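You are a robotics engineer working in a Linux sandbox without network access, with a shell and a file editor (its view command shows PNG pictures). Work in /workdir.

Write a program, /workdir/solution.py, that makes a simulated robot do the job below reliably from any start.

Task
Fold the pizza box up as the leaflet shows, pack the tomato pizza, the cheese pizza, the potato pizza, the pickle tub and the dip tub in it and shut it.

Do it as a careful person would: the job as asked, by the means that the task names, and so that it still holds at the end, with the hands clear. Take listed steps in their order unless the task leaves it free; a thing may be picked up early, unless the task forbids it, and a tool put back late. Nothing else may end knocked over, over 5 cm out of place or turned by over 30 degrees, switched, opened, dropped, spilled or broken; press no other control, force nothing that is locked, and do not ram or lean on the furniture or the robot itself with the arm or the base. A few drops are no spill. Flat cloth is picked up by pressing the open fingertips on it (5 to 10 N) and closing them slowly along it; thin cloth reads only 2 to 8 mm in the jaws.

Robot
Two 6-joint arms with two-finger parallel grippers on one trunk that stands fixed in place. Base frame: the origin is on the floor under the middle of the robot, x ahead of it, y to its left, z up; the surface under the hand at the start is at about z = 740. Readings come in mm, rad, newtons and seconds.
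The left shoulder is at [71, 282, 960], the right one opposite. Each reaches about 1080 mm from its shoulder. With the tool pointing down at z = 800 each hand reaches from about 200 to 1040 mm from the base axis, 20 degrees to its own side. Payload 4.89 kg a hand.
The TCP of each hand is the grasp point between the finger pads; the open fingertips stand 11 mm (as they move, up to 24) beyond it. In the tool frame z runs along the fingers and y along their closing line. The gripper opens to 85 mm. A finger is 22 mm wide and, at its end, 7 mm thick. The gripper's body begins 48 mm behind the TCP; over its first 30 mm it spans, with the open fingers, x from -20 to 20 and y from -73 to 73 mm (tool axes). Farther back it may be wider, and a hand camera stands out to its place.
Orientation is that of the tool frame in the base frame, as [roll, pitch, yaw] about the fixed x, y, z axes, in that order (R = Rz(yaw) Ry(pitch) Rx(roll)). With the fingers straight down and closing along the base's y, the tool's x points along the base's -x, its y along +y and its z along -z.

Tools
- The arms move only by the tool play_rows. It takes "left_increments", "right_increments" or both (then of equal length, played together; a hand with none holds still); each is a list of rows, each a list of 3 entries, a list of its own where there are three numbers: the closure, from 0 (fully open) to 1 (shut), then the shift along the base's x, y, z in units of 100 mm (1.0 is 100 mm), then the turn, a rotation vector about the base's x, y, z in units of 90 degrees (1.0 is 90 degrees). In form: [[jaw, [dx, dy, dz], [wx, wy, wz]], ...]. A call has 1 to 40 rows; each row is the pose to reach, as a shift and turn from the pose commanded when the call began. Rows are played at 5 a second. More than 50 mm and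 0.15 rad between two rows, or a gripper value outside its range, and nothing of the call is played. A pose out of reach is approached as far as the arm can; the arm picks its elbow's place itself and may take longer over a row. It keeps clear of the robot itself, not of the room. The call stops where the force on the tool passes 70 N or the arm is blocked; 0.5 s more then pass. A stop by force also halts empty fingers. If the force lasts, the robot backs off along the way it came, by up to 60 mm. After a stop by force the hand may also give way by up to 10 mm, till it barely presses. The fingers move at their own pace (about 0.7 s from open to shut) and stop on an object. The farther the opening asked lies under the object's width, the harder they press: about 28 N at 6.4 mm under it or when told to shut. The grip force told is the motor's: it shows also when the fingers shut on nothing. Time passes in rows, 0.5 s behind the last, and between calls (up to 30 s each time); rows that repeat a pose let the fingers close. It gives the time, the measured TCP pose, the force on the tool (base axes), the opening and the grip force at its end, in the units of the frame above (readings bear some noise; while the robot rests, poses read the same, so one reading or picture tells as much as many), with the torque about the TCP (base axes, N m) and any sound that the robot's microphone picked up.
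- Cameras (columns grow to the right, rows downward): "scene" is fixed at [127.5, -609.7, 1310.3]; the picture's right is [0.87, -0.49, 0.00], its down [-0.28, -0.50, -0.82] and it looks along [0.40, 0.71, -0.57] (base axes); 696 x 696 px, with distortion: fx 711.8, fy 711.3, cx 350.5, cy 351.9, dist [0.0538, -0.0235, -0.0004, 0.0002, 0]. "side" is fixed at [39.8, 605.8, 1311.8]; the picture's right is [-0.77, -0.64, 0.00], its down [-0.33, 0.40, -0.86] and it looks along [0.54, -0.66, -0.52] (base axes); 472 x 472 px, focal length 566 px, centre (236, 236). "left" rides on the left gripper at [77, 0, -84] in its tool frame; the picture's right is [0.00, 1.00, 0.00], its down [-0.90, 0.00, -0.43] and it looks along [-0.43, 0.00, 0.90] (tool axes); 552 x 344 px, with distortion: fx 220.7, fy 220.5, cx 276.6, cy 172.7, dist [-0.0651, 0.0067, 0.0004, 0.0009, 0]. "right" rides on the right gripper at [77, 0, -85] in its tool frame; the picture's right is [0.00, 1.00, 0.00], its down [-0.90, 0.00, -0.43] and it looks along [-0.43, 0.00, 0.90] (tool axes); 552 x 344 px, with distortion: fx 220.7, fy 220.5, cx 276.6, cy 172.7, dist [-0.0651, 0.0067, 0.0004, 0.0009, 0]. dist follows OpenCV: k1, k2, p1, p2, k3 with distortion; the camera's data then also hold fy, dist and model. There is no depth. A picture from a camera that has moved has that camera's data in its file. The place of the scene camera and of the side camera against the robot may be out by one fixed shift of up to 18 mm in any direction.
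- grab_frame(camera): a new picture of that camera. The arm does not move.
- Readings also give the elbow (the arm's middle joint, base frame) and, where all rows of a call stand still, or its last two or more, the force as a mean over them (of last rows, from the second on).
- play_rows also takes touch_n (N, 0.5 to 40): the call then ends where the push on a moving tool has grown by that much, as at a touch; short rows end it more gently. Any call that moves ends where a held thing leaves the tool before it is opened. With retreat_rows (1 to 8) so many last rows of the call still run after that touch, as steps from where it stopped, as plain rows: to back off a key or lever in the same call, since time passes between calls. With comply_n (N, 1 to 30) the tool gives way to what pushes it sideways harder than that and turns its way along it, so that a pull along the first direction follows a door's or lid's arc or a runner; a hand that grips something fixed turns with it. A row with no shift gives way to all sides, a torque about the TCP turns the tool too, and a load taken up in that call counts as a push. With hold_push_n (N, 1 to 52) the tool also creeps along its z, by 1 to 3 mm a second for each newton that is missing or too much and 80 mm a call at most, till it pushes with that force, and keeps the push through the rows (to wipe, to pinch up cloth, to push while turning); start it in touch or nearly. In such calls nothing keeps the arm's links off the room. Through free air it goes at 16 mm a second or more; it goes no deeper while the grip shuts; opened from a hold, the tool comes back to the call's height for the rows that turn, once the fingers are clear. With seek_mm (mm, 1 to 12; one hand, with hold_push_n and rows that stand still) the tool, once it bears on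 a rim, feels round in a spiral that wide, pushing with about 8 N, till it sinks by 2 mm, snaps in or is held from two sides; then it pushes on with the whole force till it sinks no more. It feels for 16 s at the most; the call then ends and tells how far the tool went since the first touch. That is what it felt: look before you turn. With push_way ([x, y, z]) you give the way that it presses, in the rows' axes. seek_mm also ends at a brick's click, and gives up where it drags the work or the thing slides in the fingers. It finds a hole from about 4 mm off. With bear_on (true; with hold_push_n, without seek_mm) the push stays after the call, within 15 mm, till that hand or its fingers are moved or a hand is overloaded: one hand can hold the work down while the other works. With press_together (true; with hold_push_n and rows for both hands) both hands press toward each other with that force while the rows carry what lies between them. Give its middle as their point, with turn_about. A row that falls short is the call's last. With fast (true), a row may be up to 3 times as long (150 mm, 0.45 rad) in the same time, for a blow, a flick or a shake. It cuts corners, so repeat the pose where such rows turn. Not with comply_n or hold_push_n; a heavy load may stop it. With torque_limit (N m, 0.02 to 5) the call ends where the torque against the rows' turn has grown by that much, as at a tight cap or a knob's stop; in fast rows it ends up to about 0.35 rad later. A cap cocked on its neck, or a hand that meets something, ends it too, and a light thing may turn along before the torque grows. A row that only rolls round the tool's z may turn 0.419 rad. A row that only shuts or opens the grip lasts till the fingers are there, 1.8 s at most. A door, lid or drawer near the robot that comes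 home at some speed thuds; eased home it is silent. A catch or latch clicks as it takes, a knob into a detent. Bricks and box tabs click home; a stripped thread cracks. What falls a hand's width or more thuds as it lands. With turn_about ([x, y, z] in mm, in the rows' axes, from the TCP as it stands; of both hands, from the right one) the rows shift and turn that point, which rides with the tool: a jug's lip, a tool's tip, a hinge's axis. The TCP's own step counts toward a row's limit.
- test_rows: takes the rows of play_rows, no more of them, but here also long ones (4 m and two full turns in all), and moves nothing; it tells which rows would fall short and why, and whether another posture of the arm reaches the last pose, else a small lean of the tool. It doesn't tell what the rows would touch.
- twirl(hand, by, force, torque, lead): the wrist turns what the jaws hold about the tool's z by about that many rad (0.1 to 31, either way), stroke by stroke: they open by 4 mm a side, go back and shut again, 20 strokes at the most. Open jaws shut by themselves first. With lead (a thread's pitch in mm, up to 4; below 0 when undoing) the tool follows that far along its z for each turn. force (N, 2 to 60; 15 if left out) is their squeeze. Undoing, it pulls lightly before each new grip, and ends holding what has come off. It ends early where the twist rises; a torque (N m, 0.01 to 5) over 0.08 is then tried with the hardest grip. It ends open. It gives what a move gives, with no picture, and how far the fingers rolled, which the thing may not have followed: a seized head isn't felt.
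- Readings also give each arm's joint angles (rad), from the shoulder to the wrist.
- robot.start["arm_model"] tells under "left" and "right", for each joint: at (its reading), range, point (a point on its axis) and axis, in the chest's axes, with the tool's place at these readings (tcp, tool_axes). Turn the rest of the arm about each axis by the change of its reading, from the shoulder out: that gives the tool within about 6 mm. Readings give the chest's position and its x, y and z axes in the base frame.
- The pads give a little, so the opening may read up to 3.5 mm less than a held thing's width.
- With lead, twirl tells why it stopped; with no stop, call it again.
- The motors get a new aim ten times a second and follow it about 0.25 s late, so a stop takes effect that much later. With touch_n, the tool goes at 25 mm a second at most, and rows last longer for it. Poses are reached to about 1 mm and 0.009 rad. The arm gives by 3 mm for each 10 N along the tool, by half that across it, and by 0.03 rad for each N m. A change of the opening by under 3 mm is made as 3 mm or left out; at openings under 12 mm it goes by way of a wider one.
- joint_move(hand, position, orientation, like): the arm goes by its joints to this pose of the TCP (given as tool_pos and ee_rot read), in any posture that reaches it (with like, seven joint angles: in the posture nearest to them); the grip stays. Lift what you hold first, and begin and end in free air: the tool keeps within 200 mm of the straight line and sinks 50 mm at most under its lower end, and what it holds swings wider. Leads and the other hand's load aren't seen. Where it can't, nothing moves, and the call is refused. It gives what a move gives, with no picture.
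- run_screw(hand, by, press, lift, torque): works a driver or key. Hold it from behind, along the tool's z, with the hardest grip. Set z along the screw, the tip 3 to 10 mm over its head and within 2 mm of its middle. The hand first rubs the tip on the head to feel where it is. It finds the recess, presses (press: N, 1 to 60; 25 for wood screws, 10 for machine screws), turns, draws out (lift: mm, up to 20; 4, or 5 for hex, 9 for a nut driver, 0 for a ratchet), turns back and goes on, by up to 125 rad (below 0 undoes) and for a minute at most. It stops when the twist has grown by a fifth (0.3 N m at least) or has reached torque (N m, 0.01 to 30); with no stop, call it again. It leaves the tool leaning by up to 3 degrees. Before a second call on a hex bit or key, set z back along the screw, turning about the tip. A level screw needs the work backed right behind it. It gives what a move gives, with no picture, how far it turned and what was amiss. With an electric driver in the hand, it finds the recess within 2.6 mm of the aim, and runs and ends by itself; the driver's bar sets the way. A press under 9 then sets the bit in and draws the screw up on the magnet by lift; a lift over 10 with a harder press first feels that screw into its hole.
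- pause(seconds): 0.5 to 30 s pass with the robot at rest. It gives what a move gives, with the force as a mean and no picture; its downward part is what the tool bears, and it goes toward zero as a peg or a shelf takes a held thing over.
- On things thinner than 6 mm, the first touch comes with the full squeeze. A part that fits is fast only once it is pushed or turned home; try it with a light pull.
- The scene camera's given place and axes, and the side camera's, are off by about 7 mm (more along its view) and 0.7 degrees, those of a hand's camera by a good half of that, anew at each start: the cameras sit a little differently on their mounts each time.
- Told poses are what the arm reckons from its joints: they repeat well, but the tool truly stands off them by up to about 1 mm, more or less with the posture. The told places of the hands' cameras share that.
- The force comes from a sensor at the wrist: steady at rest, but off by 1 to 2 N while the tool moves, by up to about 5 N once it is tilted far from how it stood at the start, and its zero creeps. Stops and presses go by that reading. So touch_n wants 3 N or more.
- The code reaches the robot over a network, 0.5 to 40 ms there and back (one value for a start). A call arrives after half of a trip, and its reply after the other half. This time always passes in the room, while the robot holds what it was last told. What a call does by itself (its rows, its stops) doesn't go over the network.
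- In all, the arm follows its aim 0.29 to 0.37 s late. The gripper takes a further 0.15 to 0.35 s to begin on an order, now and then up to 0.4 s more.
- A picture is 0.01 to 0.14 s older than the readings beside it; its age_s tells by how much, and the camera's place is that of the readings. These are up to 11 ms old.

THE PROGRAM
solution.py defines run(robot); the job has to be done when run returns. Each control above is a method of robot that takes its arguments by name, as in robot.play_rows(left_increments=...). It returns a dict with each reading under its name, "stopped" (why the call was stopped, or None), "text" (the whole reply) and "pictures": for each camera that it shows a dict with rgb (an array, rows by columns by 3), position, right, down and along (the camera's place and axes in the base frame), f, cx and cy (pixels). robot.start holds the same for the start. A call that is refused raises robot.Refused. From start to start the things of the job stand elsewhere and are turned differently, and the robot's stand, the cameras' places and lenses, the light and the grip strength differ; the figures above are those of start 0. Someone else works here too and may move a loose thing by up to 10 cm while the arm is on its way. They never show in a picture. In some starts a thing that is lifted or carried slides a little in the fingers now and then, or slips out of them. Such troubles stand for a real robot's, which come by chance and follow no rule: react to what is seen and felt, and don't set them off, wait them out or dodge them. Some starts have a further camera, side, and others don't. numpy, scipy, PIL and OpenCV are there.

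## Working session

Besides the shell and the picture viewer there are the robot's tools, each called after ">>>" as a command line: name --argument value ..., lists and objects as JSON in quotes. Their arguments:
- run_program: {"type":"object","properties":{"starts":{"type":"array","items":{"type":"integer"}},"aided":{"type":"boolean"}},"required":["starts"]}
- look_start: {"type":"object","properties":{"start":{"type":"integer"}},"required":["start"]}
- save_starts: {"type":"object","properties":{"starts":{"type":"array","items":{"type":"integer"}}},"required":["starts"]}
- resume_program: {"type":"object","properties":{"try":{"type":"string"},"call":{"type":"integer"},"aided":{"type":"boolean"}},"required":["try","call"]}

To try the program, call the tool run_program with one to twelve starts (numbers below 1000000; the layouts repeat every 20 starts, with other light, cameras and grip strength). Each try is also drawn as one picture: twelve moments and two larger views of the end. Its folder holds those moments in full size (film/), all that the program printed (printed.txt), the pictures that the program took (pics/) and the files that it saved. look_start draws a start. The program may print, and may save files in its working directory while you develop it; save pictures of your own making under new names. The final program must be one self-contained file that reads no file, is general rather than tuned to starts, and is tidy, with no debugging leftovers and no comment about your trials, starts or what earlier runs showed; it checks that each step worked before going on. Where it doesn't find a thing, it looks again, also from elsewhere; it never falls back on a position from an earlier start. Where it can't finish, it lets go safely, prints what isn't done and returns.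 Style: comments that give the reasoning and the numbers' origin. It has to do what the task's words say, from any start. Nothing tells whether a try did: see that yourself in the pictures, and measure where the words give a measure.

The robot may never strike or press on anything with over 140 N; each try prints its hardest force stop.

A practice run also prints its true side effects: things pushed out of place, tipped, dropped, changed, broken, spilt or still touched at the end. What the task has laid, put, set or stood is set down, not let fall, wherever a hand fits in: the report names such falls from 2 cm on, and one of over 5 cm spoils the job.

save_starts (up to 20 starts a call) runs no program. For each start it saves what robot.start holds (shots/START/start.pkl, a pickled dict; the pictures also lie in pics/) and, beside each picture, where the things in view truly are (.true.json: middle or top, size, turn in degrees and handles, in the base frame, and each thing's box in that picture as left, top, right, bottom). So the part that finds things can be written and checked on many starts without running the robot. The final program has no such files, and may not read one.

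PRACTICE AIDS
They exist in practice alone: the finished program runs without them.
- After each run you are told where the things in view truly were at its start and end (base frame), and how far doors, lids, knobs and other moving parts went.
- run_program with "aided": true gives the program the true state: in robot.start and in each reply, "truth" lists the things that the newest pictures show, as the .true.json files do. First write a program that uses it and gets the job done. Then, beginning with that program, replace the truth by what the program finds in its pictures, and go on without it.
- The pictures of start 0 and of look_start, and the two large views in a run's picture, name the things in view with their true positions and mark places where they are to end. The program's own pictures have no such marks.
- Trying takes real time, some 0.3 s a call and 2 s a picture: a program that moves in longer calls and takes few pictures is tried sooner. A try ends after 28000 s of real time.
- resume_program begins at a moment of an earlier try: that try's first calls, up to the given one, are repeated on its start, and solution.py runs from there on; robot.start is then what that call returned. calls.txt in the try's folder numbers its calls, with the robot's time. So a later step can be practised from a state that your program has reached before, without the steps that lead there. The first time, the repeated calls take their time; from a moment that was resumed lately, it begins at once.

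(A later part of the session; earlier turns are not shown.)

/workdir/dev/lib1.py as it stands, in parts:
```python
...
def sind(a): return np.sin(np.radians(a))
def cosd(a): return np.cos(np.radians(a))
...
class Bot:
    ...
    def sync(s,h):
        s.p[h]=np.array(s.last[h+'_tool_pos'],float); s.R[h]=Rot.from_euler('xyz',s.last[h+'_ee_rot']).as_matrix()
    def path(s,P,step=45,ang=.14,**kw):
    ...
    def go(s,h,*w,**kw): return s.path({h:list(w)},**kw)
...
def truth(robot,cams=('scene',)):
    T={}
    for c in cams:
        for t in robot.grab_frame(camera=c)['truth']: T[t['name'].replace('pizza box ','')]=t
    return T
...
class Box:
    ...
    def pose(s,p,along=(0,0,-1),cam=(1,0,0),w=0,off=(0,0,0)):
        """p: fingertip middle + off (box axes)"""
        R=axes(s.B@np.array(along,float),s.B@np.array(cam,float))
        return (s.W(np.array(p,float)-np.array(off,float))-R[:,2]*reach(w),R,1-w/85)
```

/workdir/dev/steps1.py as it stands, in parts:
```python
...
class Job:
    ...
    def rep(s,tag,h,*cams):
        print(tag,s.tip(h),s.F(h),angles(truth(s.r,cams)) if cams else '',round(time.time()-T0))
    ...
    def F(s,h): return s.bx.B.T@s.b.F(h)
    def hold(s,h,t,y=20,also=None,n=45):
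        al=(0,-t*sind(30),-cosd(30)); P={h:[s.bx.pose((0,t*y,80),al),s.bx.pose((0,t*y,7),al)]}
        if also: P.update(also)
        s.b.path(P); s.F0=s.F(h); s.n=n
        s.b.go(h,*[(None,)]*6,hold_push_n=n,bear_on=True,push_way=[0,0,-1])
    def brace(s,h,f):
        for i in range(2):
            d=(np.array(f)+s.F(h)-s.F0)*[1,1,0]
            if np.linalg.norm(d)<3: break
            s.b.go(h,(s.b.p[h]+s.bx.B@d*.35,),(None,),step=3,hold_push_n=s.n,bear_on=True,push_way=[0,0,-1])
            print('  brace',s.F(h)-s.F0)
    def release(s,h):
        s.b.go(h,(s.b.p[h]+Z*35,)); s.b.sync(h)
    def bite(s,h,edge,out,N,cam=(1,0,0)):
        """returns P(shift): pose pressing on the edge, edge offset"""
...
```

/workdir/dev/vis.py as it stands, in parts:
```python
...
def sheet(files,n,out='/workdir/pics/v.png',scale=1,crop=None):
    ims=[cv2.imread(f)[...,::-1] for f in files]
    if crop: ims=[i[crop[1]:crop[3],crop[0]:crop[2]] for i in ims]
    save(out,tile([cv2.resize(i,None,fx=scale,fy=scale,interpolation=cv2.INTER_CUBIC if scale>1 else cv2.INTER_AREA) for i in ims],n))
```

>>> run_program --starts '[6,1,4]' --aided true

```text
start 6: the program ran to its end; ended at 136 s after 77 calls; force stops 0; side effects: pz box is still touched; picture: runs/025_start6/film.png
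truly, at the start (base frame, mm): pizza box middle [509.0, 21.0, 741.0], turned -170.0 degrees; tomato pizza middle [765.0, 108.0, 750.0], turned 124.0 degrees; pizza box inside top [510.0, 20.0, 743.0], turned -170.0 degrees; cheese pizza middle [728.0, -128.0, 750.0], turned 83.0 degrees; potato pizza middle [749.0, -263.0, 750.0], turned 123.0 degrees; pickle tub middle [718.0, -27.0, 750.0], turned 129.0 degrees; dip tub middle [611.0, -397.0, 750.0], turned 17.0 degrees; pizza box lid flap middle [566.0, -308.0, 741.0], turned to 0.0 degrees (shut 90.0, open 0.0); pizza box front wall middle [490.0, 136.0, 741.0], turned to -0.0 degrees (shut 90.0, open 0.0); pizza box left front ear middle [599.0, 156.0, 741.0], turned to -0.0 degrees (shut 90.0, open 0.0); small croquette middle [520.0, -515.0, 759.0], turned -90.0 degrees; pizza box wall top middle [485.0, 164.0, 741.0], turned to -0.0 degrees (shut 90.0, open 0.0); pizza box inner wall middle [480.0, 191.0, 741.0], turned to 0.0 degrees (shut 90.0, open 0.0); pizza box left side middle [619.0, 40.0, 741.0], turned to 0.0 degrees (shut 90.0, open 0.0); pizza box lid middle [548.0, -203.0, 741.0], turned to 0.0 degrees (shut 90.0, open 0.0); chicken bite middle [442.0, -510.0, 758.0], turned -90.0 degrees
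truly, at the end (base frame, mm): pizza box middle [509.0, 27.0, 741.0], turned -169.0 degrees; tomato pizza middle [765.0, 108.0, 750.0], turned 124.0 degrees; pizza box inside top [509.0, 25.0, 743.0], turned -169.0 degrees; cheese pizza middle [728.0, -128.0, 750.0], turned 83.0 degrees; potato pizza middle [749.0, -263.0, 750.0], turned 123.0 degrees; pickle tub middle [718.0, -27.0, 750.0], turned 129.0 degrees; dip tub middle [611.0, -397.0, 750.0], turned 17.0 degrees; pizza box back wall middle [530.0, -88.0, 742.0], turned to 0.5 degrees (shut 90.0, open 0.0); pizza box right back ear middle [467.0, -71.0, 766.0], turned to 89.3 degrees (shut 90.0, open 0.0); pizza box left back ear middle [584.0, -50.0, 767.0], turned to 87.7 degrees (shut 90.0, open 0.0); pizza box inner wall middle [490.0, 127.0, 802.0], turned to 32.6 degrees (shut 90.0, open 0.0); pizza box left side middle [594.0, 43.0, 766.0], turned to 88.2 degrees (shut 90.0, open 0.0); pizza box right side middle [424.0, 11.0, 766.0], turned to 90.5 degrees (shut 90.0, open 0.0); pizza box wall top middle [486.0, 146.0, 783.0], turned to 55.0 degrees (shut 90.0, open 0.0); pizza box front wall middle [489.0, 132.0, 761.0], turned to 51.3 degrees (shut 90.0, open 0.0); pizza box left front ear middle [549.0, 125.0, 767.0], turned to 88.6 degrees (shut 90.0, open 0.0)
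truly, parts that move: pizza box lid flap turns from 90 (shut) to 0 (open) degrees: 0 at the start, 0 to 0 on the way, 0 at the end; pizza box front wall turns from 90 (shut) to 0 (open) degrees: -0 at the start, -0 to 90.8 on the way, 51.3 at the end; pizza box left front ear turns from 90 (shut) to 0 (open) degrees: -0 at the start, -40 to 167.1 on the way, 88.6 at the end; pizza box wall top turns from 90 (shut) to 0 (open) degrees: -0 at the start, -0 to 98.3 on the way, 55 at the end; pizza box inner wall turns from 90 (shut) to 0 (open) degrees: 0 at the start, 0 to 63.4 on the way, 32.6 at the end; pizza box left side turns from 90 (shut) to 0 (open) degrees: 0 at the start, 0 to 149.7 on the way, 88.2 at the end; pizza box lid turns from 90 (shut) to 0 (open) degrees: 0 at the start, 0 to 0 on the way, -0 at the end; pizza box right side turns from 90 (shut) to 0 (open) degrees: 0 at the start, 0 to 154.5 on the way, 90.5 at the end
SHORT right [3.5 0.7 8.2]
over [-65.2  52.   25.9] [-6.8 -0.4 14.3] lbear=-20 lfear=-20 lside=144 box [509.0, 21.0, 741.0]-170.0 65
rest [-129.6   90.5   89.9] [ 0.1 -0.2 -0.3] lbear=-18 lfear=-18 lside=88 box [509.0, 21.0, 741.0]-170.0 87
  brace [-10.   -1.3  41.7]
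  load -1.0 0.0 n 22.0 fz 2.2 r -1.1 up 0.1
  lifted 19.1 [19.1  2.3 18.6]
  brace [-2.5  0.8 46.9]
over [64.  52.4 23.3] [14.6  2.4 13.7] lfear=-18 lside=88 rbear=-28 rfear=-28 rside=148 box [510.0, 21.0, 741.0]-170.0 141
rest [129.9  90.1  90. ] [ 0.1  0.1 -0.3] lfear=-18 lside=88 rbear=-30 rfear=-30 rside=91 box [510.0, 21.0, 741.0]-170.0 164
ear rest [44.8 91.9 89.6] [-0.4  0.2 -0.3] lfear=-18 lside=88 rbear=89 rfear=-30 rside=86 box [510.0, 21.0, 741.0]-170.0 185
ear rest [-44.4  92.3  89.7] [-0.6  0.  -0.4] lbear=88 lfear=-18 lside=82 rbear=89 rfear=-30 rside=86 box [510.0, 21.0, 741.0]-170.0 208
SHORT left [ -3.9  -0.2 -18.9]
ear rest [ 44.6 -91.8  90.3] [0.2 0.3 0.4] lbear=88 lside=82 rbear=89 rfear=89 rside=86 box [508.0, 22.0, 741.0]-170.0 245
ear rest [-44.7 -92.   90.3] [-0.6 -0.3 -0.1] lbear=88 lfear=89 lside=83 rbear=89 rfear=89 rside=86 box [508.0, 22.0, 741.0]-170.0 268
  load -1.3 -0.3 n 8.9 fz 1.5 r -1.8 up 0.4
  swung 6.9 [-6.9 -1.  -1.7]
swung [ -90.7 -124.3   85.8] [-6.9 -0.8 -0.9] fwall=66 iwall=5 lbear=88 lfear=89 lside=83 rbear=89 rside=86 wtop=6 box [508.0, 22.0, 741.0]-170.0 297
roll 48 [ -0.3 -74.3  89.4] [-0.2 -0.7  4. ] fwall=91 iwall=13 lbear=88 lfear=93 lside=83 rbear=89 rside=86 wtop=26 box [508.0, 22.0, 741.0]-170.0 324
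roll 88 [  0.1 -60.4  63.5] [-0.9  0.7  5. ] fwall=91 iwall=13 lbear=88 lfear=98 lside=84 rbear=89 rfear=95 wtop=63 box [508.0, 23.0, 741.0]-170.0 330
roll 128 [ -0.2 -52.9  39.5] [-1.3  0.9  4.7] fwall=91 iwall=19 lbear=88 lfear=94 lside=90 rbear=89 rfear=94 wtop=97 box [508.0, 23.0, 741.0]-170.0 336
roll 160 [  0.1 -59.4  22.7] [-0.5  3.3  4.9] fwall=91 iwall=53 lbear=88 lfear=92 lside=90 rbear=89 rfear=92 wtop=98 box [508.0, 23.0, 741.0]-170.0 342
SHORT left [ 1.4 -8.6  3.1]
roll 184 [ -0.2 -65.3  21.7] [-0.7 23.5  5.3] fwall=89 iwall=62 lbear=88 lfear=90 lside=90 rbear=89 rfear=90 wtop=97 box [509.0, 24.0, 741.0]-169.0 349
SHORT left [  2.  -11.    3.5]
push [ -0.3 -68.6  22.1] [-1.3 30.5  4.3] fwall=89 iwall=63 lbear=88 lfear=90 lside=90 rbear=89 rfear=90 wtop=96 box [509.0, 27.0, 741.0]-169.0 355
free [  0.3 -99.8 129.5] [0.6 0.4 0.7] fwall=51 iwall=33 lbear=88 lfear=89 lside=88 rbear=89 rside=90 wtop=55 box [509.0, 27.0, 741.0]-169.0 363

start 1: the program ran to its end; ended at 151 s after 90 calls; force stops 0; side effects: pz box is still touched; picture: runs/025_start1/film.png
truly, at the start (base frame, mm): pizza box middle [446.0, 108.0, 741.0], turned -175.0 degrees; tomato pizza middle [715.0, 140.0, 750.0], turned 161.0 degrees; pizza box inside top [446.0, 106.0, 743.0], turned -175.0 degrees; cheese pizza middle [709.0, 32.0, 750.0], turned 150.0 degrees; potato pizza middle [713.0, -93.0, 750.0], turned 161.0 degrees; pickle tub middle [677.0, 241.0, 750.0], turned 35.0 degrees; dip tub middle [715.0, -184.0, 750.0], turned -140.0 degrees; pizza box left front ear middle [547.0, 234.0, 741.0], turned to -0.0 degrees (shut 90.0, open 0.0); pizza box left lid wing middle [565.0, -114.0, 741.0], turned to 0.0 degrees (shut 90.0, open 0.0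); pizza box inner wall middle [433.0, 279.0, 741.0], turned to 0.0 degrees (shut 90.0, open 0.0); pizza box wall top middle [435.0, 252.0, 741.0], turned to -0.0 degrees (shut 90.0, open 0.0); pizza box front wall middle [437.0, 224.0, 741.0], turned to -0.0 degrees (shut 90.0, open 0.0); pizza box left side middle [557.0, 117.0, 741.0], turned to 0.0 degrees (shut 90.0, open 0.0); pizza box lid flap middle [473.0, -225.0, 741.0], turned to 0.0 degrees (shut 90.0, open 0.0); pizza box lid middle [464.0, -119.0, 741.0], turned to 0.0 degrees (shut 90.0, open 0.0); pizza box left back ear middle [566.0, 1.0, 741.0], turned to 0.0 degrees (shut 90.0, open 0.0)
truly, at the end (base frame, mm): pizza box middle [445.0, 114.0, 741.0], turned -175.0 degrees; tomato pizza middle [715.0, 140.0, 750.0], turned 161.0 degrees; pizza box inside top [445.0, 112.0, 743.0], turned -175.0 degrees; cheese pizza middle [709.0, 32.0, 750.0], turned 150.0 degrees; potato pizza middle [713.0, -93.0, 750.0], turned 161.0 degrees; pickle tub middle [677.0, 241.0, 750.0], turned 35.0 degrees; dip tub middle [715.0, -184.0, 750.0], turned -140.0 degrees; pizza box left back ear middle [512.0, 32.0, 766.0], turned to 90.4 degrees (shut 90.0, open 0.0); pizza box back wall middle [456.0, -2.0, 742.0], turned to 0.5 degrees (shut 90.0, open 0.0); pizza box right back ear middle [395.0, 20.0, 766.0], turned to 88.9 degrees (shut 90.0, open 0.0); pizza box inner wall middle [435.0, 216.0, 802.0], turned to 32.7 degrees (shut 90.0, open 0.0); pizza box left side middle [531.0, 122.0, 766.0], turned to 90.2 degrees (shut 90.0, open 0.0); pizza box right side middle [359.0, 106.0, 766.0], turned to 90.0 degrees (shut 90.0, open 0.0); pizza box wall top middle [434.0, 235.0, 783.0], turned to 55.0 degrees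 (shut 90.0, open 0.0); pizza box front wall middle [435.0, 221.0, 761.0], turned to 51.2 degrees (shut 90.0, open 0.0); pizza box left front ear middle [494.0, 208.0, 766.0], turned to 89.0 degrees (shut 90.0, open 0.0)
truly, parts that move: pizza box left front ear turns from 90 (shut) to 0 (open) degrees: -0 at the start, -65.5 to 168.2 on the way, 89 at the end; pizza box left lid wing turns from 90 (shut) to 0 (open) degrees: 0 at the start, 0 to 0 on the way, 0 at the end; pizza box inner wall turns from 90 (shut) to 0 (open) degrees: 0 at the start, 0 to 63.6 on the way, 32.7 at the end; pizza box wall top turns from 90 (shut) to 0 (open) degrees: -0 at the start, -0 to 98.2 on the way, 55 at the end; pizza box front wall turns from 90 (shut) to 0 (open) degrees: -0 at the start, -0 to 90.5 on the way, 51.2 at the end; pizza box left side turns from 90 (shut) to 0 (open) degrees: 0 at the start, 0 to 156.8 on the way, 90.2 at the end; pizza box lid flap turns from 90 (shut) to 0 (open) degrees: 0 at the start, 0 to 0 on the way, 0 at the end; pizza box lid turns from 90 (shut) to 0 (open) degrees: 0 at the start, -0.2 to 0 on the way, -0.2 at the end
9 -2.1 45.4]
  brace [ 0.2  0.1 46.2]
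SHORT right [-4.2 -0.5  8. ]
over [63.8 52.1 22.5] [16.1  5.6 22.9] lfear=-34 lside=92 rbear=-32 rfear=-32 rside=149 box [446.0, 108.0, 741.0]-175.0 150
rest [130.   89.8  89.4] [-0.2  0.  -0.3] lfear=-34 lside=92 rbear=-39 rfear=-39 rside=93 box [447.0, 108.0, 741.0]-175.0 173
ear rest [45.  92.2 90.2] [ 0.5  0.5 -1. ] lfear=-34 lside=92 rbear=89 rfear=-39 rside=87 box [447.0, 108.0, 741.0]-175.0 193
ear rest [-44.6  91.9  89.8] [ 0.2  0.3 -1.2] lbear=91 lfear=-34 lside=86 rbear=89 rfear=-39 rside=87 box [445.0, 108.0, 741.0]-176.0 215
SHORT left [ -3.6  -0.8 -16.5]
ear rest [ 44.2 -91.7  90.2] [0.2 0.5 0.3] lbear=90 lside=86 rbear=89 rfear=90 rside=88 box [445.0, 109.0, 741.0]-176.0 252
ear rest [-45.1 -92.5  90.7] [ 0.2 -0.1 -0.2] lbear=90 lfear=90 lside=87 rbear=89 rfear=90 rside=88 box [445.0, 109.0, 741.0]-176.0 275
  load 0.6 0.6 n 8.7 fz 0.2 r 0.1 up -0.1
  swung 0.2 [-0.2 -0.1 -0.5]
swung [ -90.2 -123.2   87.3] [0.  0.3 0. ] lbear=90 lfear=90 lside=87 rbear=89 rside=88 box [445.0, 109.0, 741.0]-175.0 301
  load -0.6 0.3 n 7.2 fz 0.1 r -1.6 up 0.0
  load -0.6 0.3 n 7.1 fz 0.1 r -1.9 up 0.0
  load -0.6 0.3 n 7.4 fz -0.3 r -2.3 up 0.2
  swung 6.1 [-6.1 -1.6 -0.4]
swung [ -90.  -123.8   87.2] [-6.1 -1.3 -0.2] fwall=67 iwall=4 lbear=90 lfear=90 lside=87 rbear=89 rside=88 wtop=6 box [444.0, 110.0, 741.0]-175.0 337
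roll 48 [ -0.4 -75.3  90. ] [-0.7 -1.7  4.3] fwall=90 iwall=13 lbear=90 lfear=90 lside=87 rbear=89 rside=88 wtop=25 box [444.0, 110.0, 741.0]-175.0 364
roll 88 [ -0.4 -60.4  63.1] [-0.8 -0.2  3.1] fwall=90 iwall=13 lbear=90 lfear=92 lside=88 rbear=89 rfear=90 wtop=64 box [444.0, 110.0, 741.0]-175.0 370
roll 128 [ -0.5 -53.2  39.8] [-0.4  0.1  7.4] fwall=90 iwall=19 lbear=90 lfear=91 lside=90 rbear=89 rfear=90 wtop=98 box [444.0, 110.0, 741.0]-175.0 376
roll 160 [ -0.4 -59.5  23. ] [-0.6  3.7  4.7] fwall=90 iwall=54 lbear=90 lfear=90 lside=90 rbear=89 rfear=90 wtop=98 box [444.0, 110.0, 741.0]-175.0 381
SHORT left [ 1.3 -8.2  3.5]
roll 184 [ -0.7 -65.6  22.1] [ 0.9 23.2  7.2] fwall=89 iwall=62 lbear=90 lfear=90 lside=90 rbear=89 rfear=90 wtop=97 box [445.0, 111.0, 741.0]-175.0 388
SHORT left [  1.7 -10.4   3.6]
push [ -1.  -69.   22.2] [ 0.3 32.4  5.9] fwall=89 iwall=64 lbear=90 lfear=90 lside=90 rbear=89 rfear=90 wtop=96 box [445.0, 114.0, 741.0]-175.0 395
free [  -0.1 -100.3  130.4] [-0.2  0.2  0.2] fwall=51 iwall=33 lbear=90 lfear=89 lside=90 rbear=89 rside=90 wtop=55 box [445.0, 114.0, 741.0]-175.0 406

start 4: the program ran to its end; ended at 180 s after 103 calls; force stops 0; side effects: pz box is still touched; picture: runs/025_start4/film.png
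truly, at the start (base frame, mm): pizza box middle [573.0, 74.0, 741.0], turned -179.0 degrees; tomato pizza middle [774.0, 33.0, 750.0], turned 125.0 degrees; pizza box inside top [573.0, 72.0, 743.0], turned -179.0 degrees; cheese pizza middle [790.0, -258.0, 750.0], turned 56.0 degrees; potato pizza middle [772.0, 156.0, 750.0], turned 110.0 degrees; pickle tub middle [729.0, 255.0, 750.0], turned -178.0 degrees; dip tub middle [765.0, -143.0, 750.0], turned 103.0 degrees; pizza box inner wall middle [569.0, 245.0, 741.0], turned to 0.0 degrees (shut 90.0, open 0.0); pizza box left lid wing middle [679.0, -154.0, 741.0], turned to 0.0 degrees (shut 90.0, open 0.0); pizza box wall top middle [569.0, 218.0, 741.0], turned to -0.0 degrees (shut 90.0, open 0.0); pizza box lid middle [578.0, -154.0, 741.0], turned to 0.0 degrees (shut 90.0, open 0.0); pizza box lid flap middle [581.0, -260.0, 741.0], turned to 0.0 degrees (shut 90.0, open 0.0); pizza box front wall middle [570.0, 190.0, 741.0], turned to -0.0 degrees (shut 90.0, open 0.0); pizza box left front ear middle [681.0, 194.0, 741.0], turned to -0.0 degrees (shut 90.0, open 0.0); pizza box left back ear middle [687.0, -39.0, 741.0], turned to 0.0 degrees (shut 90.0, open 0.0); pizza box back wall middle [576.0, -43.0, 741.0], turned to -0.0 degrees (shut 90.0, open 0.0)
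truly, at the end (base frame, mm): pizza box middle [572.0, 76.0, 741.0], turned -177.0 degrees; tomato pizza middle [784.0, -40.0, 750.0], turned 131.0 degrees; pizza box inside top [572.0, 74.0, 743.0], turned -177.0 degrees; cheese pizza middle [790.0, -258.0, 750.0], turned 56.0 degrees; potato pizza middle [772.0, 156.0, 750.0], turned 110.0 degrees; pickle tub middle [729.0, 255.0, 750.0], turned -178.0 degrees; dip tub middle [765.0, -143.0, 750.0], turned 103.0 degrees; pizza box back wall middle [578.0, -40.0, 742.0], turned to 0.5 degrees (shut 90.0, open 0.0); pizza box right back ear middle [516.0, -16.0, 767.0], turned to 88.5 degrees (shut 90.0, open 0.0); pizza box inner wall middle [566.0, 178.0, 799.0], turned to 59.9 degrees (shut 90.0, open 0.0); pizza box left side middle [660.0, 81.0, 766.0], turned to 86.5 degrees (shut 90.0, open 0.0); pizza box right side middle [484.0, 71.0, 766.0], turned to 87.5 degrees (shut 90.0, open 0.0); pizza box wall top middle [565.0, 198.0, 783.0], turned to 36.5 degrees (shut 90.0, open 0.0); pizza box front wall middle [566.0, 183.0, 761.0], turned to 51.4 degrees (shut 90.0, open 0.0); pizza box left front ear middle [626.0, 168.0, 768.0], turned to 87.8 degrees (shut 90.0, open 0.0); pizza box right front ear middle [509.0, 162.0, 767.0], turned to 88.4 degrees (shut 90.0, open 0.0)
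truly, parts that move: pizza box inner wall turns from 90 (shut) to 0 (open) degrees: 0 at the start, 0 to 111.8 on the way, 59.9 at the end; pizza box left lid wing turns from 90 (shut) to 0 (open) degrees: 0 at the start, 0 to 0 on the way, 0 at the end; pizza box wall top turns from 90 (shut) to 0 (open) degrees: -0 at the start, -0 to 68.2 on the way, 36.5 at the end; pizza box lid turns from 90 (shut) to 0 (open) degrees: 0 at the start, 0 to 0 on the way, 0 at the end; pizza box lid flap turns from 90 (shut) to 0 (open) degrees: 0 at the start, 0 to 0 on the way, 0 at the end; pizza box front wall turns from 90 (shut) to 0 (open) degrees: -0 at the start, -0 to 91.9 on the way, 51.4 at the end; pizza box left front ear turns from 90 (shut) to 0 (open) degrees: -0 at the start, -27.9 to 168.4 on the way, 87.8 at the end; pizza box left back ear turns from 90 (shut) to 0 (open) degrees: 0 at the start, -27.9 to 164.9 on the way, 87.9 at the end
25.6] [12.6  1.6 12.4] lfear=-12 lside=86 rbear=-20 rfear=-20 rside=144 box [573.0, 73.0, 741.0]-179.0 190
rest [130.5  90.1  90. ] [ 0.1 -0.1  0. ] lfear=-12 lside=86 rbear=-15 rfear=-15 rside=87 box [573.0, 73.0, 741.0]-179.0 213
ear rest [44.4 92.4 90.4] [ 0.4  0.3 -0.1] lfear=-12 lside=86 rbear=89 rfear=-15 rside=82 box [573.0, 73.0, 741.0]-179.0 233
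ear rest [-44.8  92.8  90.4] [ 0.5  0.1 -0.4] lbear=88 lfear=-12 lside=82 rbear=89 rfear=-15 rside=82 box [573.0, 73.0, 741.0]-179.0 257
SHORT left [ -4.7  -0.5 -19.6]
ear rest [ 45.1 -92.5  90.5] [ 0.5  0.3 -0.6] lbear=88 lside=82 rbear=89 rfear=90 rside=83 box [572.0, 74.0, 741.0]-178.0 298
ear rest [-44.1 -92.   90.8] [ 0.3  0.1 -0.5] lbear=88 lfear=90 lside=82 rbear=89 rfear=90 rside=83 box [572.0, 74.0, 741.0]-178.0 321
  load -3.8 0.7 n 8.6 fz 1.3 r -4.5 up -0.2
  swung -0.0 [ 0.   0.5 -0.3]
swung [ -85.5 -123.1   86.7] [ 0.1  0.7 -0.3] lbear=88 lfear=90 lside=82 rbear=89 rside=83 box [572.0, 74.0, 741.0]-178.0 353
  load -5.0 0.6 n 9.1 fz 1.9 r -5.6 up 0.0
  swung -0.1 [ 0.1 -0.2  0.3]
swung [ -84.7 -123.4   87. ] [0.  0.1 0.1] lbear=88 lfear=90 lside=81 rbear=89 rside=83 box [571.0, 74.0, 741.0]-178.0 385
  load -6.2 0.7 n 8.8 fz 1.5 r -7.2 up -0.2
  swung 7.8 [-7.8 -1.2 -0.1]
swung [ -86.1 -124.    86.8] [-7.7 -0.9 -0.6] fwall=68 iwall=4 lbear=88 lfear=90 lside=81 rbear=89 rside=83 wtop=5 box [571.0, 75.0, 741.0]-177.0 419
roll 48 [  0.3 -75.2  89.3] [ 0.4 -1.3  3.1] fwall=92 iwall=13 lbear=88 lfear=102 lside=81 rbear=89 rside=83 wtop=23 box [571.0, 75.0, 741.0]-177.0 445
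roll 88 [  0.2 -61.   64. ] [-0.2 -0.6  5.5] fwall=92 iwall=15 lbear=88 lfear=103 lside=83 rbear=89 rfear=104 wtop=60 box [571.0, 75.0, 741.0]-177.0 452
SHORT left [ 0.6  2.6 16.6]
roll 128 [ -0.8 -57.5  53.8] [  7.3 -13.5  39. ] fwall=92 iwall=41 lbear=88 lfear=102 lside=84 rbear=89 rfear=103 wtop=53 box [571.0, 75.0, 741.0]-177.0 458
roll 160 [  0.5 -59.9  22.2] [-0.1  3.2  3.6] fwall=88 iwall=92 lbear=88 lfear=89 lside=87 rbear=89 rfear=89 wtop=65 box [571.0, 75.0, 741.0]-177.0 464
roll 184 [  0.7 -71.5  17.7] [ 0.3  6.1 -0.1] fwall=90 iwall=110 lbear=88 lfear=90 lside=88 rbear=89 rfear=90 wtop=68 box [571.0, 75.0, 741.0]-177.0 471
push [  0.7 -74.   17.8] [-1.8 18.8 -0.1] fwall=90 iwall=112 lbear=88 lfear=90 lside=88 rbear=89 rfear=90 wtop=68 box [572.0, 76.0, 741.0]-177.0 478
free [   0.3 -100.   129.9] [ 0.3  0.4 -0.5] fwall=51 iwall=60 lbear=88 lfear=88 lside=86 rbear=88 rside=88 wtop=36 box [572.0, 76.0, 741.0]-177.0 489
```

```bash
cd /workdir
tail -22 runs/025_start6/calls.txt | tr '\n' ';'; grep -h -c lifted runs/025_start*/printed.txt; grep -h lifted runs/025_start*/printed.txt
```

```text
56 125.2 s play_rows;57 125.2 s grab_frame;58 125.2 s grab_frame;59 126.9 s play_rows;60 126.9 s grab_frame;61 126.9 s grab_frame;62 128.5 s play_rows;63 128.5 s grab_frame;64 128.6 s grab_frame;65 130.0 s play_rows;66 130.0 s grab_frame;67 130.0 s grab_frame;68 131.9 s play_rows;69 131.9 s grab_frame;70 131.9 s grab_frame;71 133.4 s play_rows;72 133.4 s grab_frame;73 133.4 s grab_frame;74 135.9 s play_rows;75 135.9 s grab_frame;76 135.9 s grab_frame;77 135.9 s grab_frame;2
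3
2
  lifted 12.3 [-12.3  -0.6   9. ]
  lifted 18.5 [18.5  4.7 16.3]
  lifted 0.1 [-0.1 -0.1 -0.4]
  lifted 7.4 [-7.4  0.   3.3]
  lifted 16.8 [16.8  3.9 16.2]
  lifted 7.8 [-7.8  0.4  3.2]
  lifted 19.1 [19.1  2.3 18.6]
```

```bash
cd /workdir; cat dev/lib1.py dev/steps1.py dev/steps2.py > solution.py; cat >> solution.py <<'E'
def run(robot):
    j=s=Job(robot,truth(robot,('side',))); b,bx,h=j.b,j.bx,j.A
    j.n=45; j.F0=np.zeros(3); j.brace(j.B,(0,8,0))
    at=lambda p: bx.pose((0,p[0],p[1]),cam=(0,-1,0))
    def tuck(f,rho): return at(np.array([-84.7+11,50.4])+rho*np.array([cosd(f),-sind(f)])+1.5*np.array([sind(f),cosd(f)]))
    b.go(h,tuck(45,30),tuck(53,34),tuck(60,37),step=8); s.rep('60',h,'left','right')
    b.go(h,*[tuck(f,r) for f,r in ((66,35),(72,33),(78,31),(84,29))],step=8); s.rep('84',h,'left','right')
    b.go(h,*[tuck(f,r) for f,r in ((90,27),(96,25),(101,24))],step=8); s.rep('100',h,'left','right')
    p=tuck(101,24)[0]
    b.go(h,(p-Z*4,),(p-Z*8,),step=2); s.rep('seat',h,'left','right')
    b.go(h,at((-55,22)),at((-60,90)),at((-100,130)),step=20); s.rep('free',h,'left','right','side')
E
```

```text
(no output)
```

>>> resume_program --try "025_start6" --call 62 --aided true

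```text
start 6: the program ran to its end; ended at 138 s after 18 calls; force stops 0; side effects: pz box is still touched; picture: runs/026_start6/film.png
truly, at the start (base frame, mm): pizza box middle [509.0, 21.0, 741.0], turned -170.0 degrees; tomato pizza middle [765.0, 108.0, 750.0], turned 124.0 degrees; pizza box inside top [510.0, 20.0, 743.0], turned -170.0 degrees; cheese pizza middle [728.0, -128.0, 750.0], turned 83.0 degrees; potato pizza middle [749.0, -263.0, 750.0], turned 123.0 degrees; pickle tub middle [718.0, -27.0, 750.0], turned 129.0 degrees; dip tub middle [611.0, -397.0, 750.0], turned 17.0 degrees; pizza box lid flap middle [566.0, -308.0, 741.0], turned to 0.0 degrees (shut 90.0, open 0.0); pizza box front wall middle [490.0, 136.0, 741.0], turned to -0.0 degrees (shut 90.0, open 0.0); pizza box left front ear middle [599.0, 156.0, 741.0], turned to -0.0 degrees (shut 90.0, open 0.0); small croquette middle [520.0, -515.0, 759.0], turned -90.0 degrees; pizza box wall top middle [485.0, 164.0, 741.0], turned to -0.0 degrees (shut 90.0, open 0.0); pizza box inner wall middle [480.0, 191.0, 741.0], turned to 0.0 degrees (shut 90.0, open 0.0); pizza box left side middle [619.0, 40.0, 741.0], turned to 0.0 degrees (shut 90.0, open 0.0); pizza box lid middle [548.0, -203.0, 741.0], turned to 0.0 degrees (shut 90.0, open 0.0); chicken bite middle [442.0, -510.0, 758.0], turned -90.0 degrees
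truly, at the end (base frame, mm): pizza box middle [508.0, 24.0, 741.0], turned -169.0 degrees; tomato pizza middle [765.0, 108.0, 750.0], turned 124.0 degrees; pizza box inside top [509.0, 23.0, 743.0], turned -169.0 degrees; cheese pizza middle [728.0, -128.0, 750.0], turned 83.0 degrees; potato pizza middle [749.0, -263.0, 750.0], turned 123.0 degrees; pickle tub middle [718.0, -27.0, 750.0], turned 129.0 degrees; dip tub middle [611.0, -397.0, 750.0], turned 17.0 degrees; pizza box back wall middle [530.0, -90.0, 742.0], turned to 0.5 degrees (shut 90.0, open 0.0); pizza box right back ear middle [467.0, -73.0, 766.0], turned to 89.3 degrees (shut 90.0, open 0.0); pizza box left back ear middle [583.0, -52.0, 767.0], turned to 87.7 degrees (shut 90.0, open 0.0); pizza box inner wall middle [490.0, 124.0, 802.0], turned to 34.8 degrees (shut 90.0, open 0.0); pizza box right side middle [423.0, 9.0, 766.0], turned to 90.5 degrees (shut 90.0, open 0.0); pizza box left side middle [594.0, 40.0, 766.0], turned to 88.2 degrees (shut 90.0, open 0.0); pizza box wall top middle [486.0, 143.0, 783.0], turned to 55.0 degrees (shut 90.0, open 0.0); pizza box front wall middle [489.0, 130.0, 761.0], turned to 51.6 degrees (shut 90.0, open 0.0); pizza box left front ear middle [549.0, 123.0, 767.0], turned to 88.6 degrees (shut 90.0, open 0.0)
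truly, parts that move: pizza box lid flap turns from 90 (shut) to 0 (open) degrees: 0 at the start, 0 to 0 on the way, 0 at the end; pizza box front wall turns from 90 (shut) to 0 (open) degrees: -0 at the start, -0 to 90.8 on the way, 51.6 at the end; pizza box left front ear turns from 90 (shut) to 0 (open) degrees: -0 at the start, -40 to 167.1 on the way, 88.6 at the end; pizza box wall top turns from 90 (shut) to 0 (open) degrees: -0 at the start, -0 to 98.3 on the way, 55 at the end; pizza box inner wall turns from 90 (shut) to 0 (open) degrees: 0 at the start, 0 to 66 on the way, 34.8 at the end; pizza box left side turns from 90 (shut) to 0 (open) degrees: 0 at the start, 0 to 149.7 on the way, 88.2 at the end; pizza box lid turns from 90 (shut) to 0 (open) degrees: 0 at the start, 0 to 0 on the way, -0 at the end; pizza box right side turns from 90 (shut) to 0 (open) degrees: 0 at the start, 0 to 154.5 on the way, 90.5 at the end
  brace [ 1.1 -8.8 43.5]
60 [ -0.2 -53.2  18.6] [-1.4  3.1  4.3] fwall=91 iwall=51 lbear=88 lfear=92 lside=90 rbear=89 rfear=92 wtop=98 box [508.0, 22.0, 741.0]-170.0 270
84 [  0.3 -61.2  19.6] [-1.  26.2  0.2] fwall=89 iwall=63 lbear=88 lfear=90 lside=90 rbear=89 rfear=90 wtop=96 box [508.0, 23.0, 741.0]-169.0 274
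SHORT left [ 1.1 -9.8 -1.6]
100 [  0.6 -65.9  25. ] [-0.1 33.6 -2. ] fwall=89 iwall=65 lbear=88 lfear=90 lside=90 rbear=89 rfear=90 wtop=95 box [508.0, 25.0, 741.0]-169.0 279
SHORT left [ 1.2 -9.6  6.3]
seat [  0.4 -66.3  24.9] [ 3.7 28.6 16.9] fwall=89 iwall=66 lbear=88 lfear=90 lside=90 rbear=89 rfear=90 wtop=94 box [508.0, 25.0, 741.0]-169.0 283
free [   0.2 -101.3  126.9] [-0.8  1.   0.5] fwall=52 iwall=35 lbear=88 lfear=89 lside=88 rbear=89 rside=90 wtop=55 box [508.0, 24.0, 741.0]-169.0 291
```

```bash
cd /workdir; cat dev/lib1.py dev/steps1.py dev/steps2.py > solution.py; cat >> solution.py <<'E'
def run(robot):
    j=s=Job(robot,truth(robot,('side',))); b,bx,h=j.b,j.bx,j.A
    j.n=50; j.F0=np.zeros(3); j.brace(j.B,(0,12,0))
    def at(p,t=0): return bx.pose((0,p[0]+11*cosd(t),p[1]-11*sind(t)),(0,-sind(t),-cosd(t)),cam=(0,-1,0))
    def tuck(f,rho,t=10): return at(np.array([-84.7,50.4])+rho*np.array([cosd(f),-sind(f)])+1.5*np.array([sind(f),cosd(f)]),t)
    b.go(h,tuck(45,32,3),tuck(53,39,7),tuck(60,43),step=8); s.rep('60',h,'right')
    b.go(h,*[tuck(f,r) for f,r in ((66,43),(72,42),(78,41))],step=8); s.rep('78',h,'right')
    b.go(h,*[tuck(f,r) for f,r in ((84,39.5),(90,38.5))],step=8); s.rep('90',h,'right'); print(s.F(j.B))
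    b.go(h,*[tuck(f,r) for f,r in ((95,38),(100,38))],step=8); s.rep('100',h,'right')
    b.go(h,*[tuck(f,r) for f,r in ((104,38.5),(108,39.5))],step=8); s.rep('108',h,'right'); print(s.F(j.B))
    p=b.p[h]
    b.go(h,(p-Z*3,),(p-Z*5,),step=2); s.rep('seat',h,'right')
    b.go(h,at((-60,22)),at((-70,90)),at((-100,130)),step=20); s.rep('free',h,'left','right','side')
E
```

```text
(no output)
```

>>> resume_program --try "025_start6" --call 62 --aided true

```text
start 6: the program ran to its end; ended at 140 s after 18 calls; force stops 0; side effects: pz box is still touched; picture: runs/027_start6/film.png
truly, at the start (base frame, mm): pizza box middle [509.0, 21.0, 741.0], turned -170.0 degrees; tomato pizza middle [765.0, 108.0, 750.0], turned 124.0 degrees; pizza box inside top [510.0, 20.0, 743.0], turned -170.0 degrees; cheese pizza middle [728.0, -128.0, 750.0], turned 83.0 degrees; potato pizza middle [749.0, -263.0, 750.0], turned 123.0 degrees; pickle tub middle [718.0, -27.0, 750.0], turned 129.0 degrees; dip tub middle [611.0, -397.0, 750.0], turned 17.0 degrees; pizza box lid flap middle [566.0, -308.0, 741.0], turned to 0.0 degrees (shut 90.0, open 0.0); pizza box front wall middle [490.0, 136.0, 741.0], turned to -0.0 degrees (shut 90.0, open 0.0); pizza box left front ear middle [599.0, 156.0, 741.0], turned to -0.0 degrees (shut 90.0, open 0.0); small croquette middle [520.0, -515.0, 759.0], turned -90.0 degrees; pizza box wall top middle [485.0, 164.0, 741.0], turned to -0.0 degrees (shut 90.0, open 0.0); pizza box inner wall middle [480.0, 191.0, 741.0], turned to 0.0 degrees (shut 90.0, open 0.0); pizza box left side middle [619.0, 40.0, 741.0], turned to 0.0 degrees (shut 90.0, open 0.0); pizza box lid middle [548.0, -203.0, 741.0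], turned to 0.0 degrees (shut 90.0, open 0.0); chicken bite middle [442.0, -510.0, 758.0], turned -90.0 degrees
truly, at the end (base frame, mm): pizza box middle [509.0, 23.0, 741.0], turned -169.0 degrees; tomato pizza middle [765.0, 108.0, 750.0], turned 124.0 degrees; pizza box inside top [509.0, 21.0, 743.0], turned -169.0 degrees; cheese pizza middle [728.0, -128.0, 750.0], turned 83.0 degrees; potato pizza middle [749.0, -263.0, 750.0], turned 123.0 degrees; pickle tub middle [718.0, -27.0, 750.0], turned 129.0 degrees; dip tub middle [611.0, -397.0, 750.0], turned 17.0 degrees; pizza box back wall middle [530.0, -91.0, 742.0], turned to 0.6 degrees (shut 90.0, open 0.0); pizza box left back ear middle [583.0, -54.0, 766.0], turned to 87.7 degrees (shut 90.0, open 0.0); pizza box right back ear middle [467.0, -75.0, 766.0], turned to 89.2 degrees (shut 90.0, open 0.0); pizza box left side middle [593.0, 39.0, 766.0], turned to 90.3 degrees (shut 90.0, open 0.0); pizza box right side middle [424.0, 7.0, 766.0], turned to 90.5 degrees (shut 90.0, open 0.0); pizza box wall top middle [492.0, 110.0, 791.0], turned to 79.9 degrees (shut 90.0, open 0.0); pizza box inner wall middle [493.0, 106.0, 768.0], turned to 99.2 degrees (shut 90.0, open 0.0); pizza box front wall middle [492.0, 113.0, 766.0], turned to 89.5 degrees (shut 90.0, open 0.0); pizza box right front ear middle [436.0, 99.0, 766.0], turned to 89.6 degrees (shut 90.0, open 0.0)
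truly, parts that move: pizza box lid flap turns from 90 (shut) to 0 (open) degrees: 0 at the start, 0 to 0 on the way, 0 at the end; pizza box front wall turns from 90 (shut) to 0 (open) degrees: -0 at the start, -0 to 90.6 on the way, 89.5 at the end; pizza box left front ear turns from 90 (shut) to 0 (open) degrees: -0 at the start, -0 to 93.6 on the way, 89.6 at the end; pizza box wall top turns from 90 (shut) to 0 (open) degrees: -0 at the start, -0 to 98.1 on the way, 79.9 at the end; pizza box inner wall turns from 90 (shut) to 0 (open) degrees: 0 at the start, 0 to 105.5 on the way, 99.2 at the end; pizza box left side turns from 90 (shut) to 0 (open) degrees: 0 at the start, 0 to 90.5 on the way, 90.3 at the end; pizza box lid turns from 90 (shut) to 0 (open) degrees: 0 at the start, 0 to 0 on the way, 0 at the end; pizza box left back ear turns from 90 (shut) to 0 (open) degrees: 87.7 at the start, 87.7 to 87.7 on the way, 87.7 at the end
  brace [  1.5 -12.7  48.6]
60 [ -0.1 -50.7  10.9] [-1.4  3.3  3.7] fwall=91 iwall=52 lbear=88 lfear=92 lside=90 rbear=89 rfear=92 wtop=98 box [508.0, 22.0, 741.0]-170.0 12
78 [  0.1 -57.3   8.9] [ 0.2 20.   3.8] fwall=89 iwall=63 lbear=88 lfear=90 lside=90 rbear=89 rfear=90 wtop=97 box [508.0, 22.0, 741.0]-170.0 16
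90 [  0.  -64.8  11.2] [ 1.5 22.2  6.2] fwall=89 iwall=89 lbear=88 lfear=90 lside=90 rbear=89 rfear=90 wtop=79 box [508.0, 23.0, 741.0]-169.0 20
[  1.2 -13.5  48.3]
100 [ -0.4 -73.2  10.9] [-1.  17.8  4.6] fwall=90 iwall=106 lbear=88 lfear=90 lside=90 rbear=89 rfear=90 wtop=75 box [508.0, 23.0, 741.0]-169.0 24
SHORT left [  1.9 -10.2   0.5]
108 [ -0.1 -73.4  10.8] [ 0.2 32.2  2.7] fwall=90 iwall=104 lbear=88 lfear=90 lside=90 rbear=89 rfear=90 wtop=76 box [508.0, 23.0, 741.0]-169.0 27
[  1.3 -15.   47.8]
SHORT left [  2.  -10.    5.2]
seat [ -0.3 -73.7  10.5] [ 1.6 30.8 12.1] fwall=90 iwall=102 lbear=88 lfear=90 lside=90 rbear=89 rfear=90 wtop=78 box [508.0, 23.0, 741.0]-169.0 31
free [  0.3 -90.1 127.3] [-1.   1.  -0.2] fwall=90 iwall=99 lbear=88 lfear=90 lside=90 rbear=89 rside=90 wtop=80 box [509.0, 23.0, 741.0]-169.0 38
```

```bash
cd /workdir
tail -5 runs/027_start6/calls.txt; ls runs/027_start6/pics | tail -8;  python -c "
import sys,glob; sys.path.insert(0,'dev')
from vis import *
f=sorted(glob.glob('runs/027_start6/pics/*.png'))[-3:]
sheet(f,2,scale=1.3)"
```

```text
76 137.2 s grab_frame
77 139.7 s play_rows
78 139.7 s grab_frame
79 139.7 s grab_frame
80 139.7 s grab_frame
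096_right.json
096_right.png
098_left.json
098_left.png
099_right.json
099_right.png
100_side.json
100_side.png
```

View /workdir/pics/v.png

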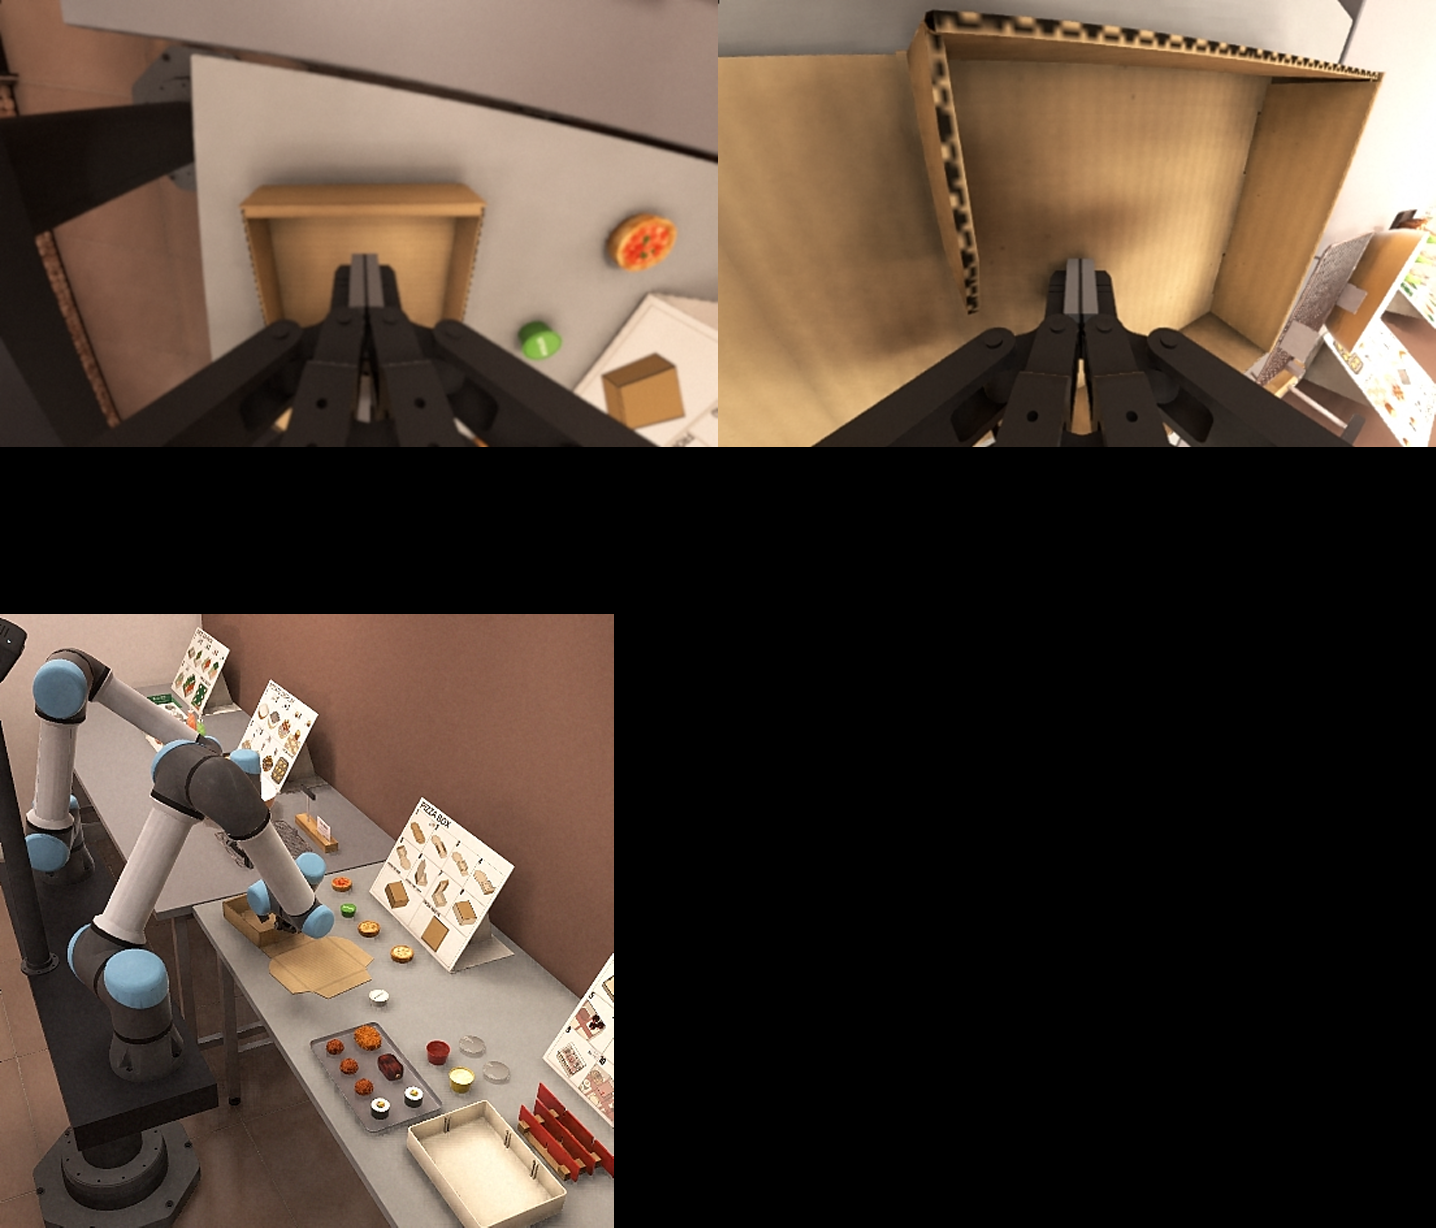

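```bash
cd /workdir; cat > dev/steps3.py <<'E'
def jaw(p,w): return (p[0],p[1],1-w/85)
def lidax(lam): return np.array([0,cosd(lam),sind(lam)]),np.array([0,-sind(lam),cosd(lam)])
BH=np.array([0,91.7,1.5])
def seat(s):
    b,bx,h=s.b,s.bx,s.A
    P=lambda z: bx.pose((0,-80,z),cam=(0,-1,0))
    b.go(h,P(60)); b.go(h,*[(None,)]*8,hold_push_n=25,push_way=[0,0,-1]); s.rep('seat',h,'right'); s.release(h)
def lidup(s):
    b,bx,h=s.b,s.bx,s.B; R=262.3; cam=(0,1,0)
    b.go(h,bx.pose((0,200,130)),bx.pose((0,373,60),cam=cam))
    e,r,z0,F0=s.bite(h,(0,354,0),(0,1,0),7,cam)
    def P(a):
        drop=np.interp(a,[38,70],[0,22])
        return bx.pose((0,91.7+e+11+(R+r-e)*cosd(a)+1.5*sind(a),z0+(R+r-e)*sind(a)-drop),cam=cam)
    b.go(h,*[P(a) for a in (2,5,10,15,20,25,30)]); s.rep('lid30',h,'side'); print(s.F(h)-F0)
    b.go(h,*[P(a) for a in range(36,97,6)],*[(None,)]*10); s.rep('lid96',h,'side')
    b.go(h,*[P(a) for a in range(88,50,-8)],bx.pose((0,300,200),cam=cam),bx.pose((0,310,250),cam=cam)); s.rep('lidrest',h,'side')
def wing(s,sx,lam=50,top=110):
    b,bx,h=s.b,s.bx,s.B; e,n=lidax(lam)
    def P(t,w,up=0):
        d=sx*cosd(t)*X+sind(t)*n
        return jaw(bx.pose(BH+sx*82*X+28*d+(188+up)*e,-e,sx*d),w)
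    b.go(h,P(0,60,95),P(0,60),step=35); s.rep('at wing',h,h)
    b.go(h,P(0,0),(None,),(None,)); print(b.last[h+'_width'])
    b.go(h,*[P(t,0) for t in range(8,top+1,8)],P(top,0),*[(None,)]*8); s.rep('wing',h,h,'side')
    rest=.56*(top-10)
    b.go(h,*[P(t,0) for t in np.linspace(top,rest,8)[1:]]); b.go(h,P(rest,30),(None,),(None,),P(rest,30,95)); s.rep('wing rest',h,'side')
def flap(s,lam=50,top=112,low=28):
    b,bx,h=s.b,s.bx,s.B
    def P(l,t,w,up=0):
        d=lidax(l+t)[0]
        return jaw(bx.pose(BH+221.3*lidax(l)[0]+(19+up)*d,-d),w)
    b.go(h,P(lam,0,60,55),P(lam,0,60),step=35); s.rep('at flap',h,h)
    b.go(h,P(lam,0,0),(None,),(None,)); print(b.last[h+'_width'])
    b.go(h,*[P(lam+(low-lam)*u,top*u,0) for u in np.linspace(0,1,14)[1:]],*[(None,)]*8); s.rep('flap',h,h,'side')
    rest=.56*(top-10)
    b.go(h,*[P(low+(70-low)*u,top+(rest-top)*u,0) for u in np.linspace(0,1,9)[1:]],*[P(l,rest,0) for l in (62,54)])
    b.go(h,P(54,rest,60),(None,),(None,),P(54,rest,60,60)); s.rep('flap rest',h,'side')
E
cat dev/lib1.py dev/steps1.py dev/steps2.py dev/steps3.py > solution.py; cat >> solution.py <<'E'
def run(robot):
    T=truth(robot,('side',)); T['pizza box']['yaw']=-169.4
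    j=s=Job(robot,T); b,bx,h=j.b,j.bx,j.A
    seat(j)
    b.sync(j.B); j.release(j.B)
    b.path({j.A:[bx.pose((0,-100,110))],j.B:[bx.pose((0,130,120))]})
    j.hold(j.A,-1,y=5,n=30)
    lidup(j); wing(j,1); wing(j,-1); flap(j)
E
```

```text
(no output)
```

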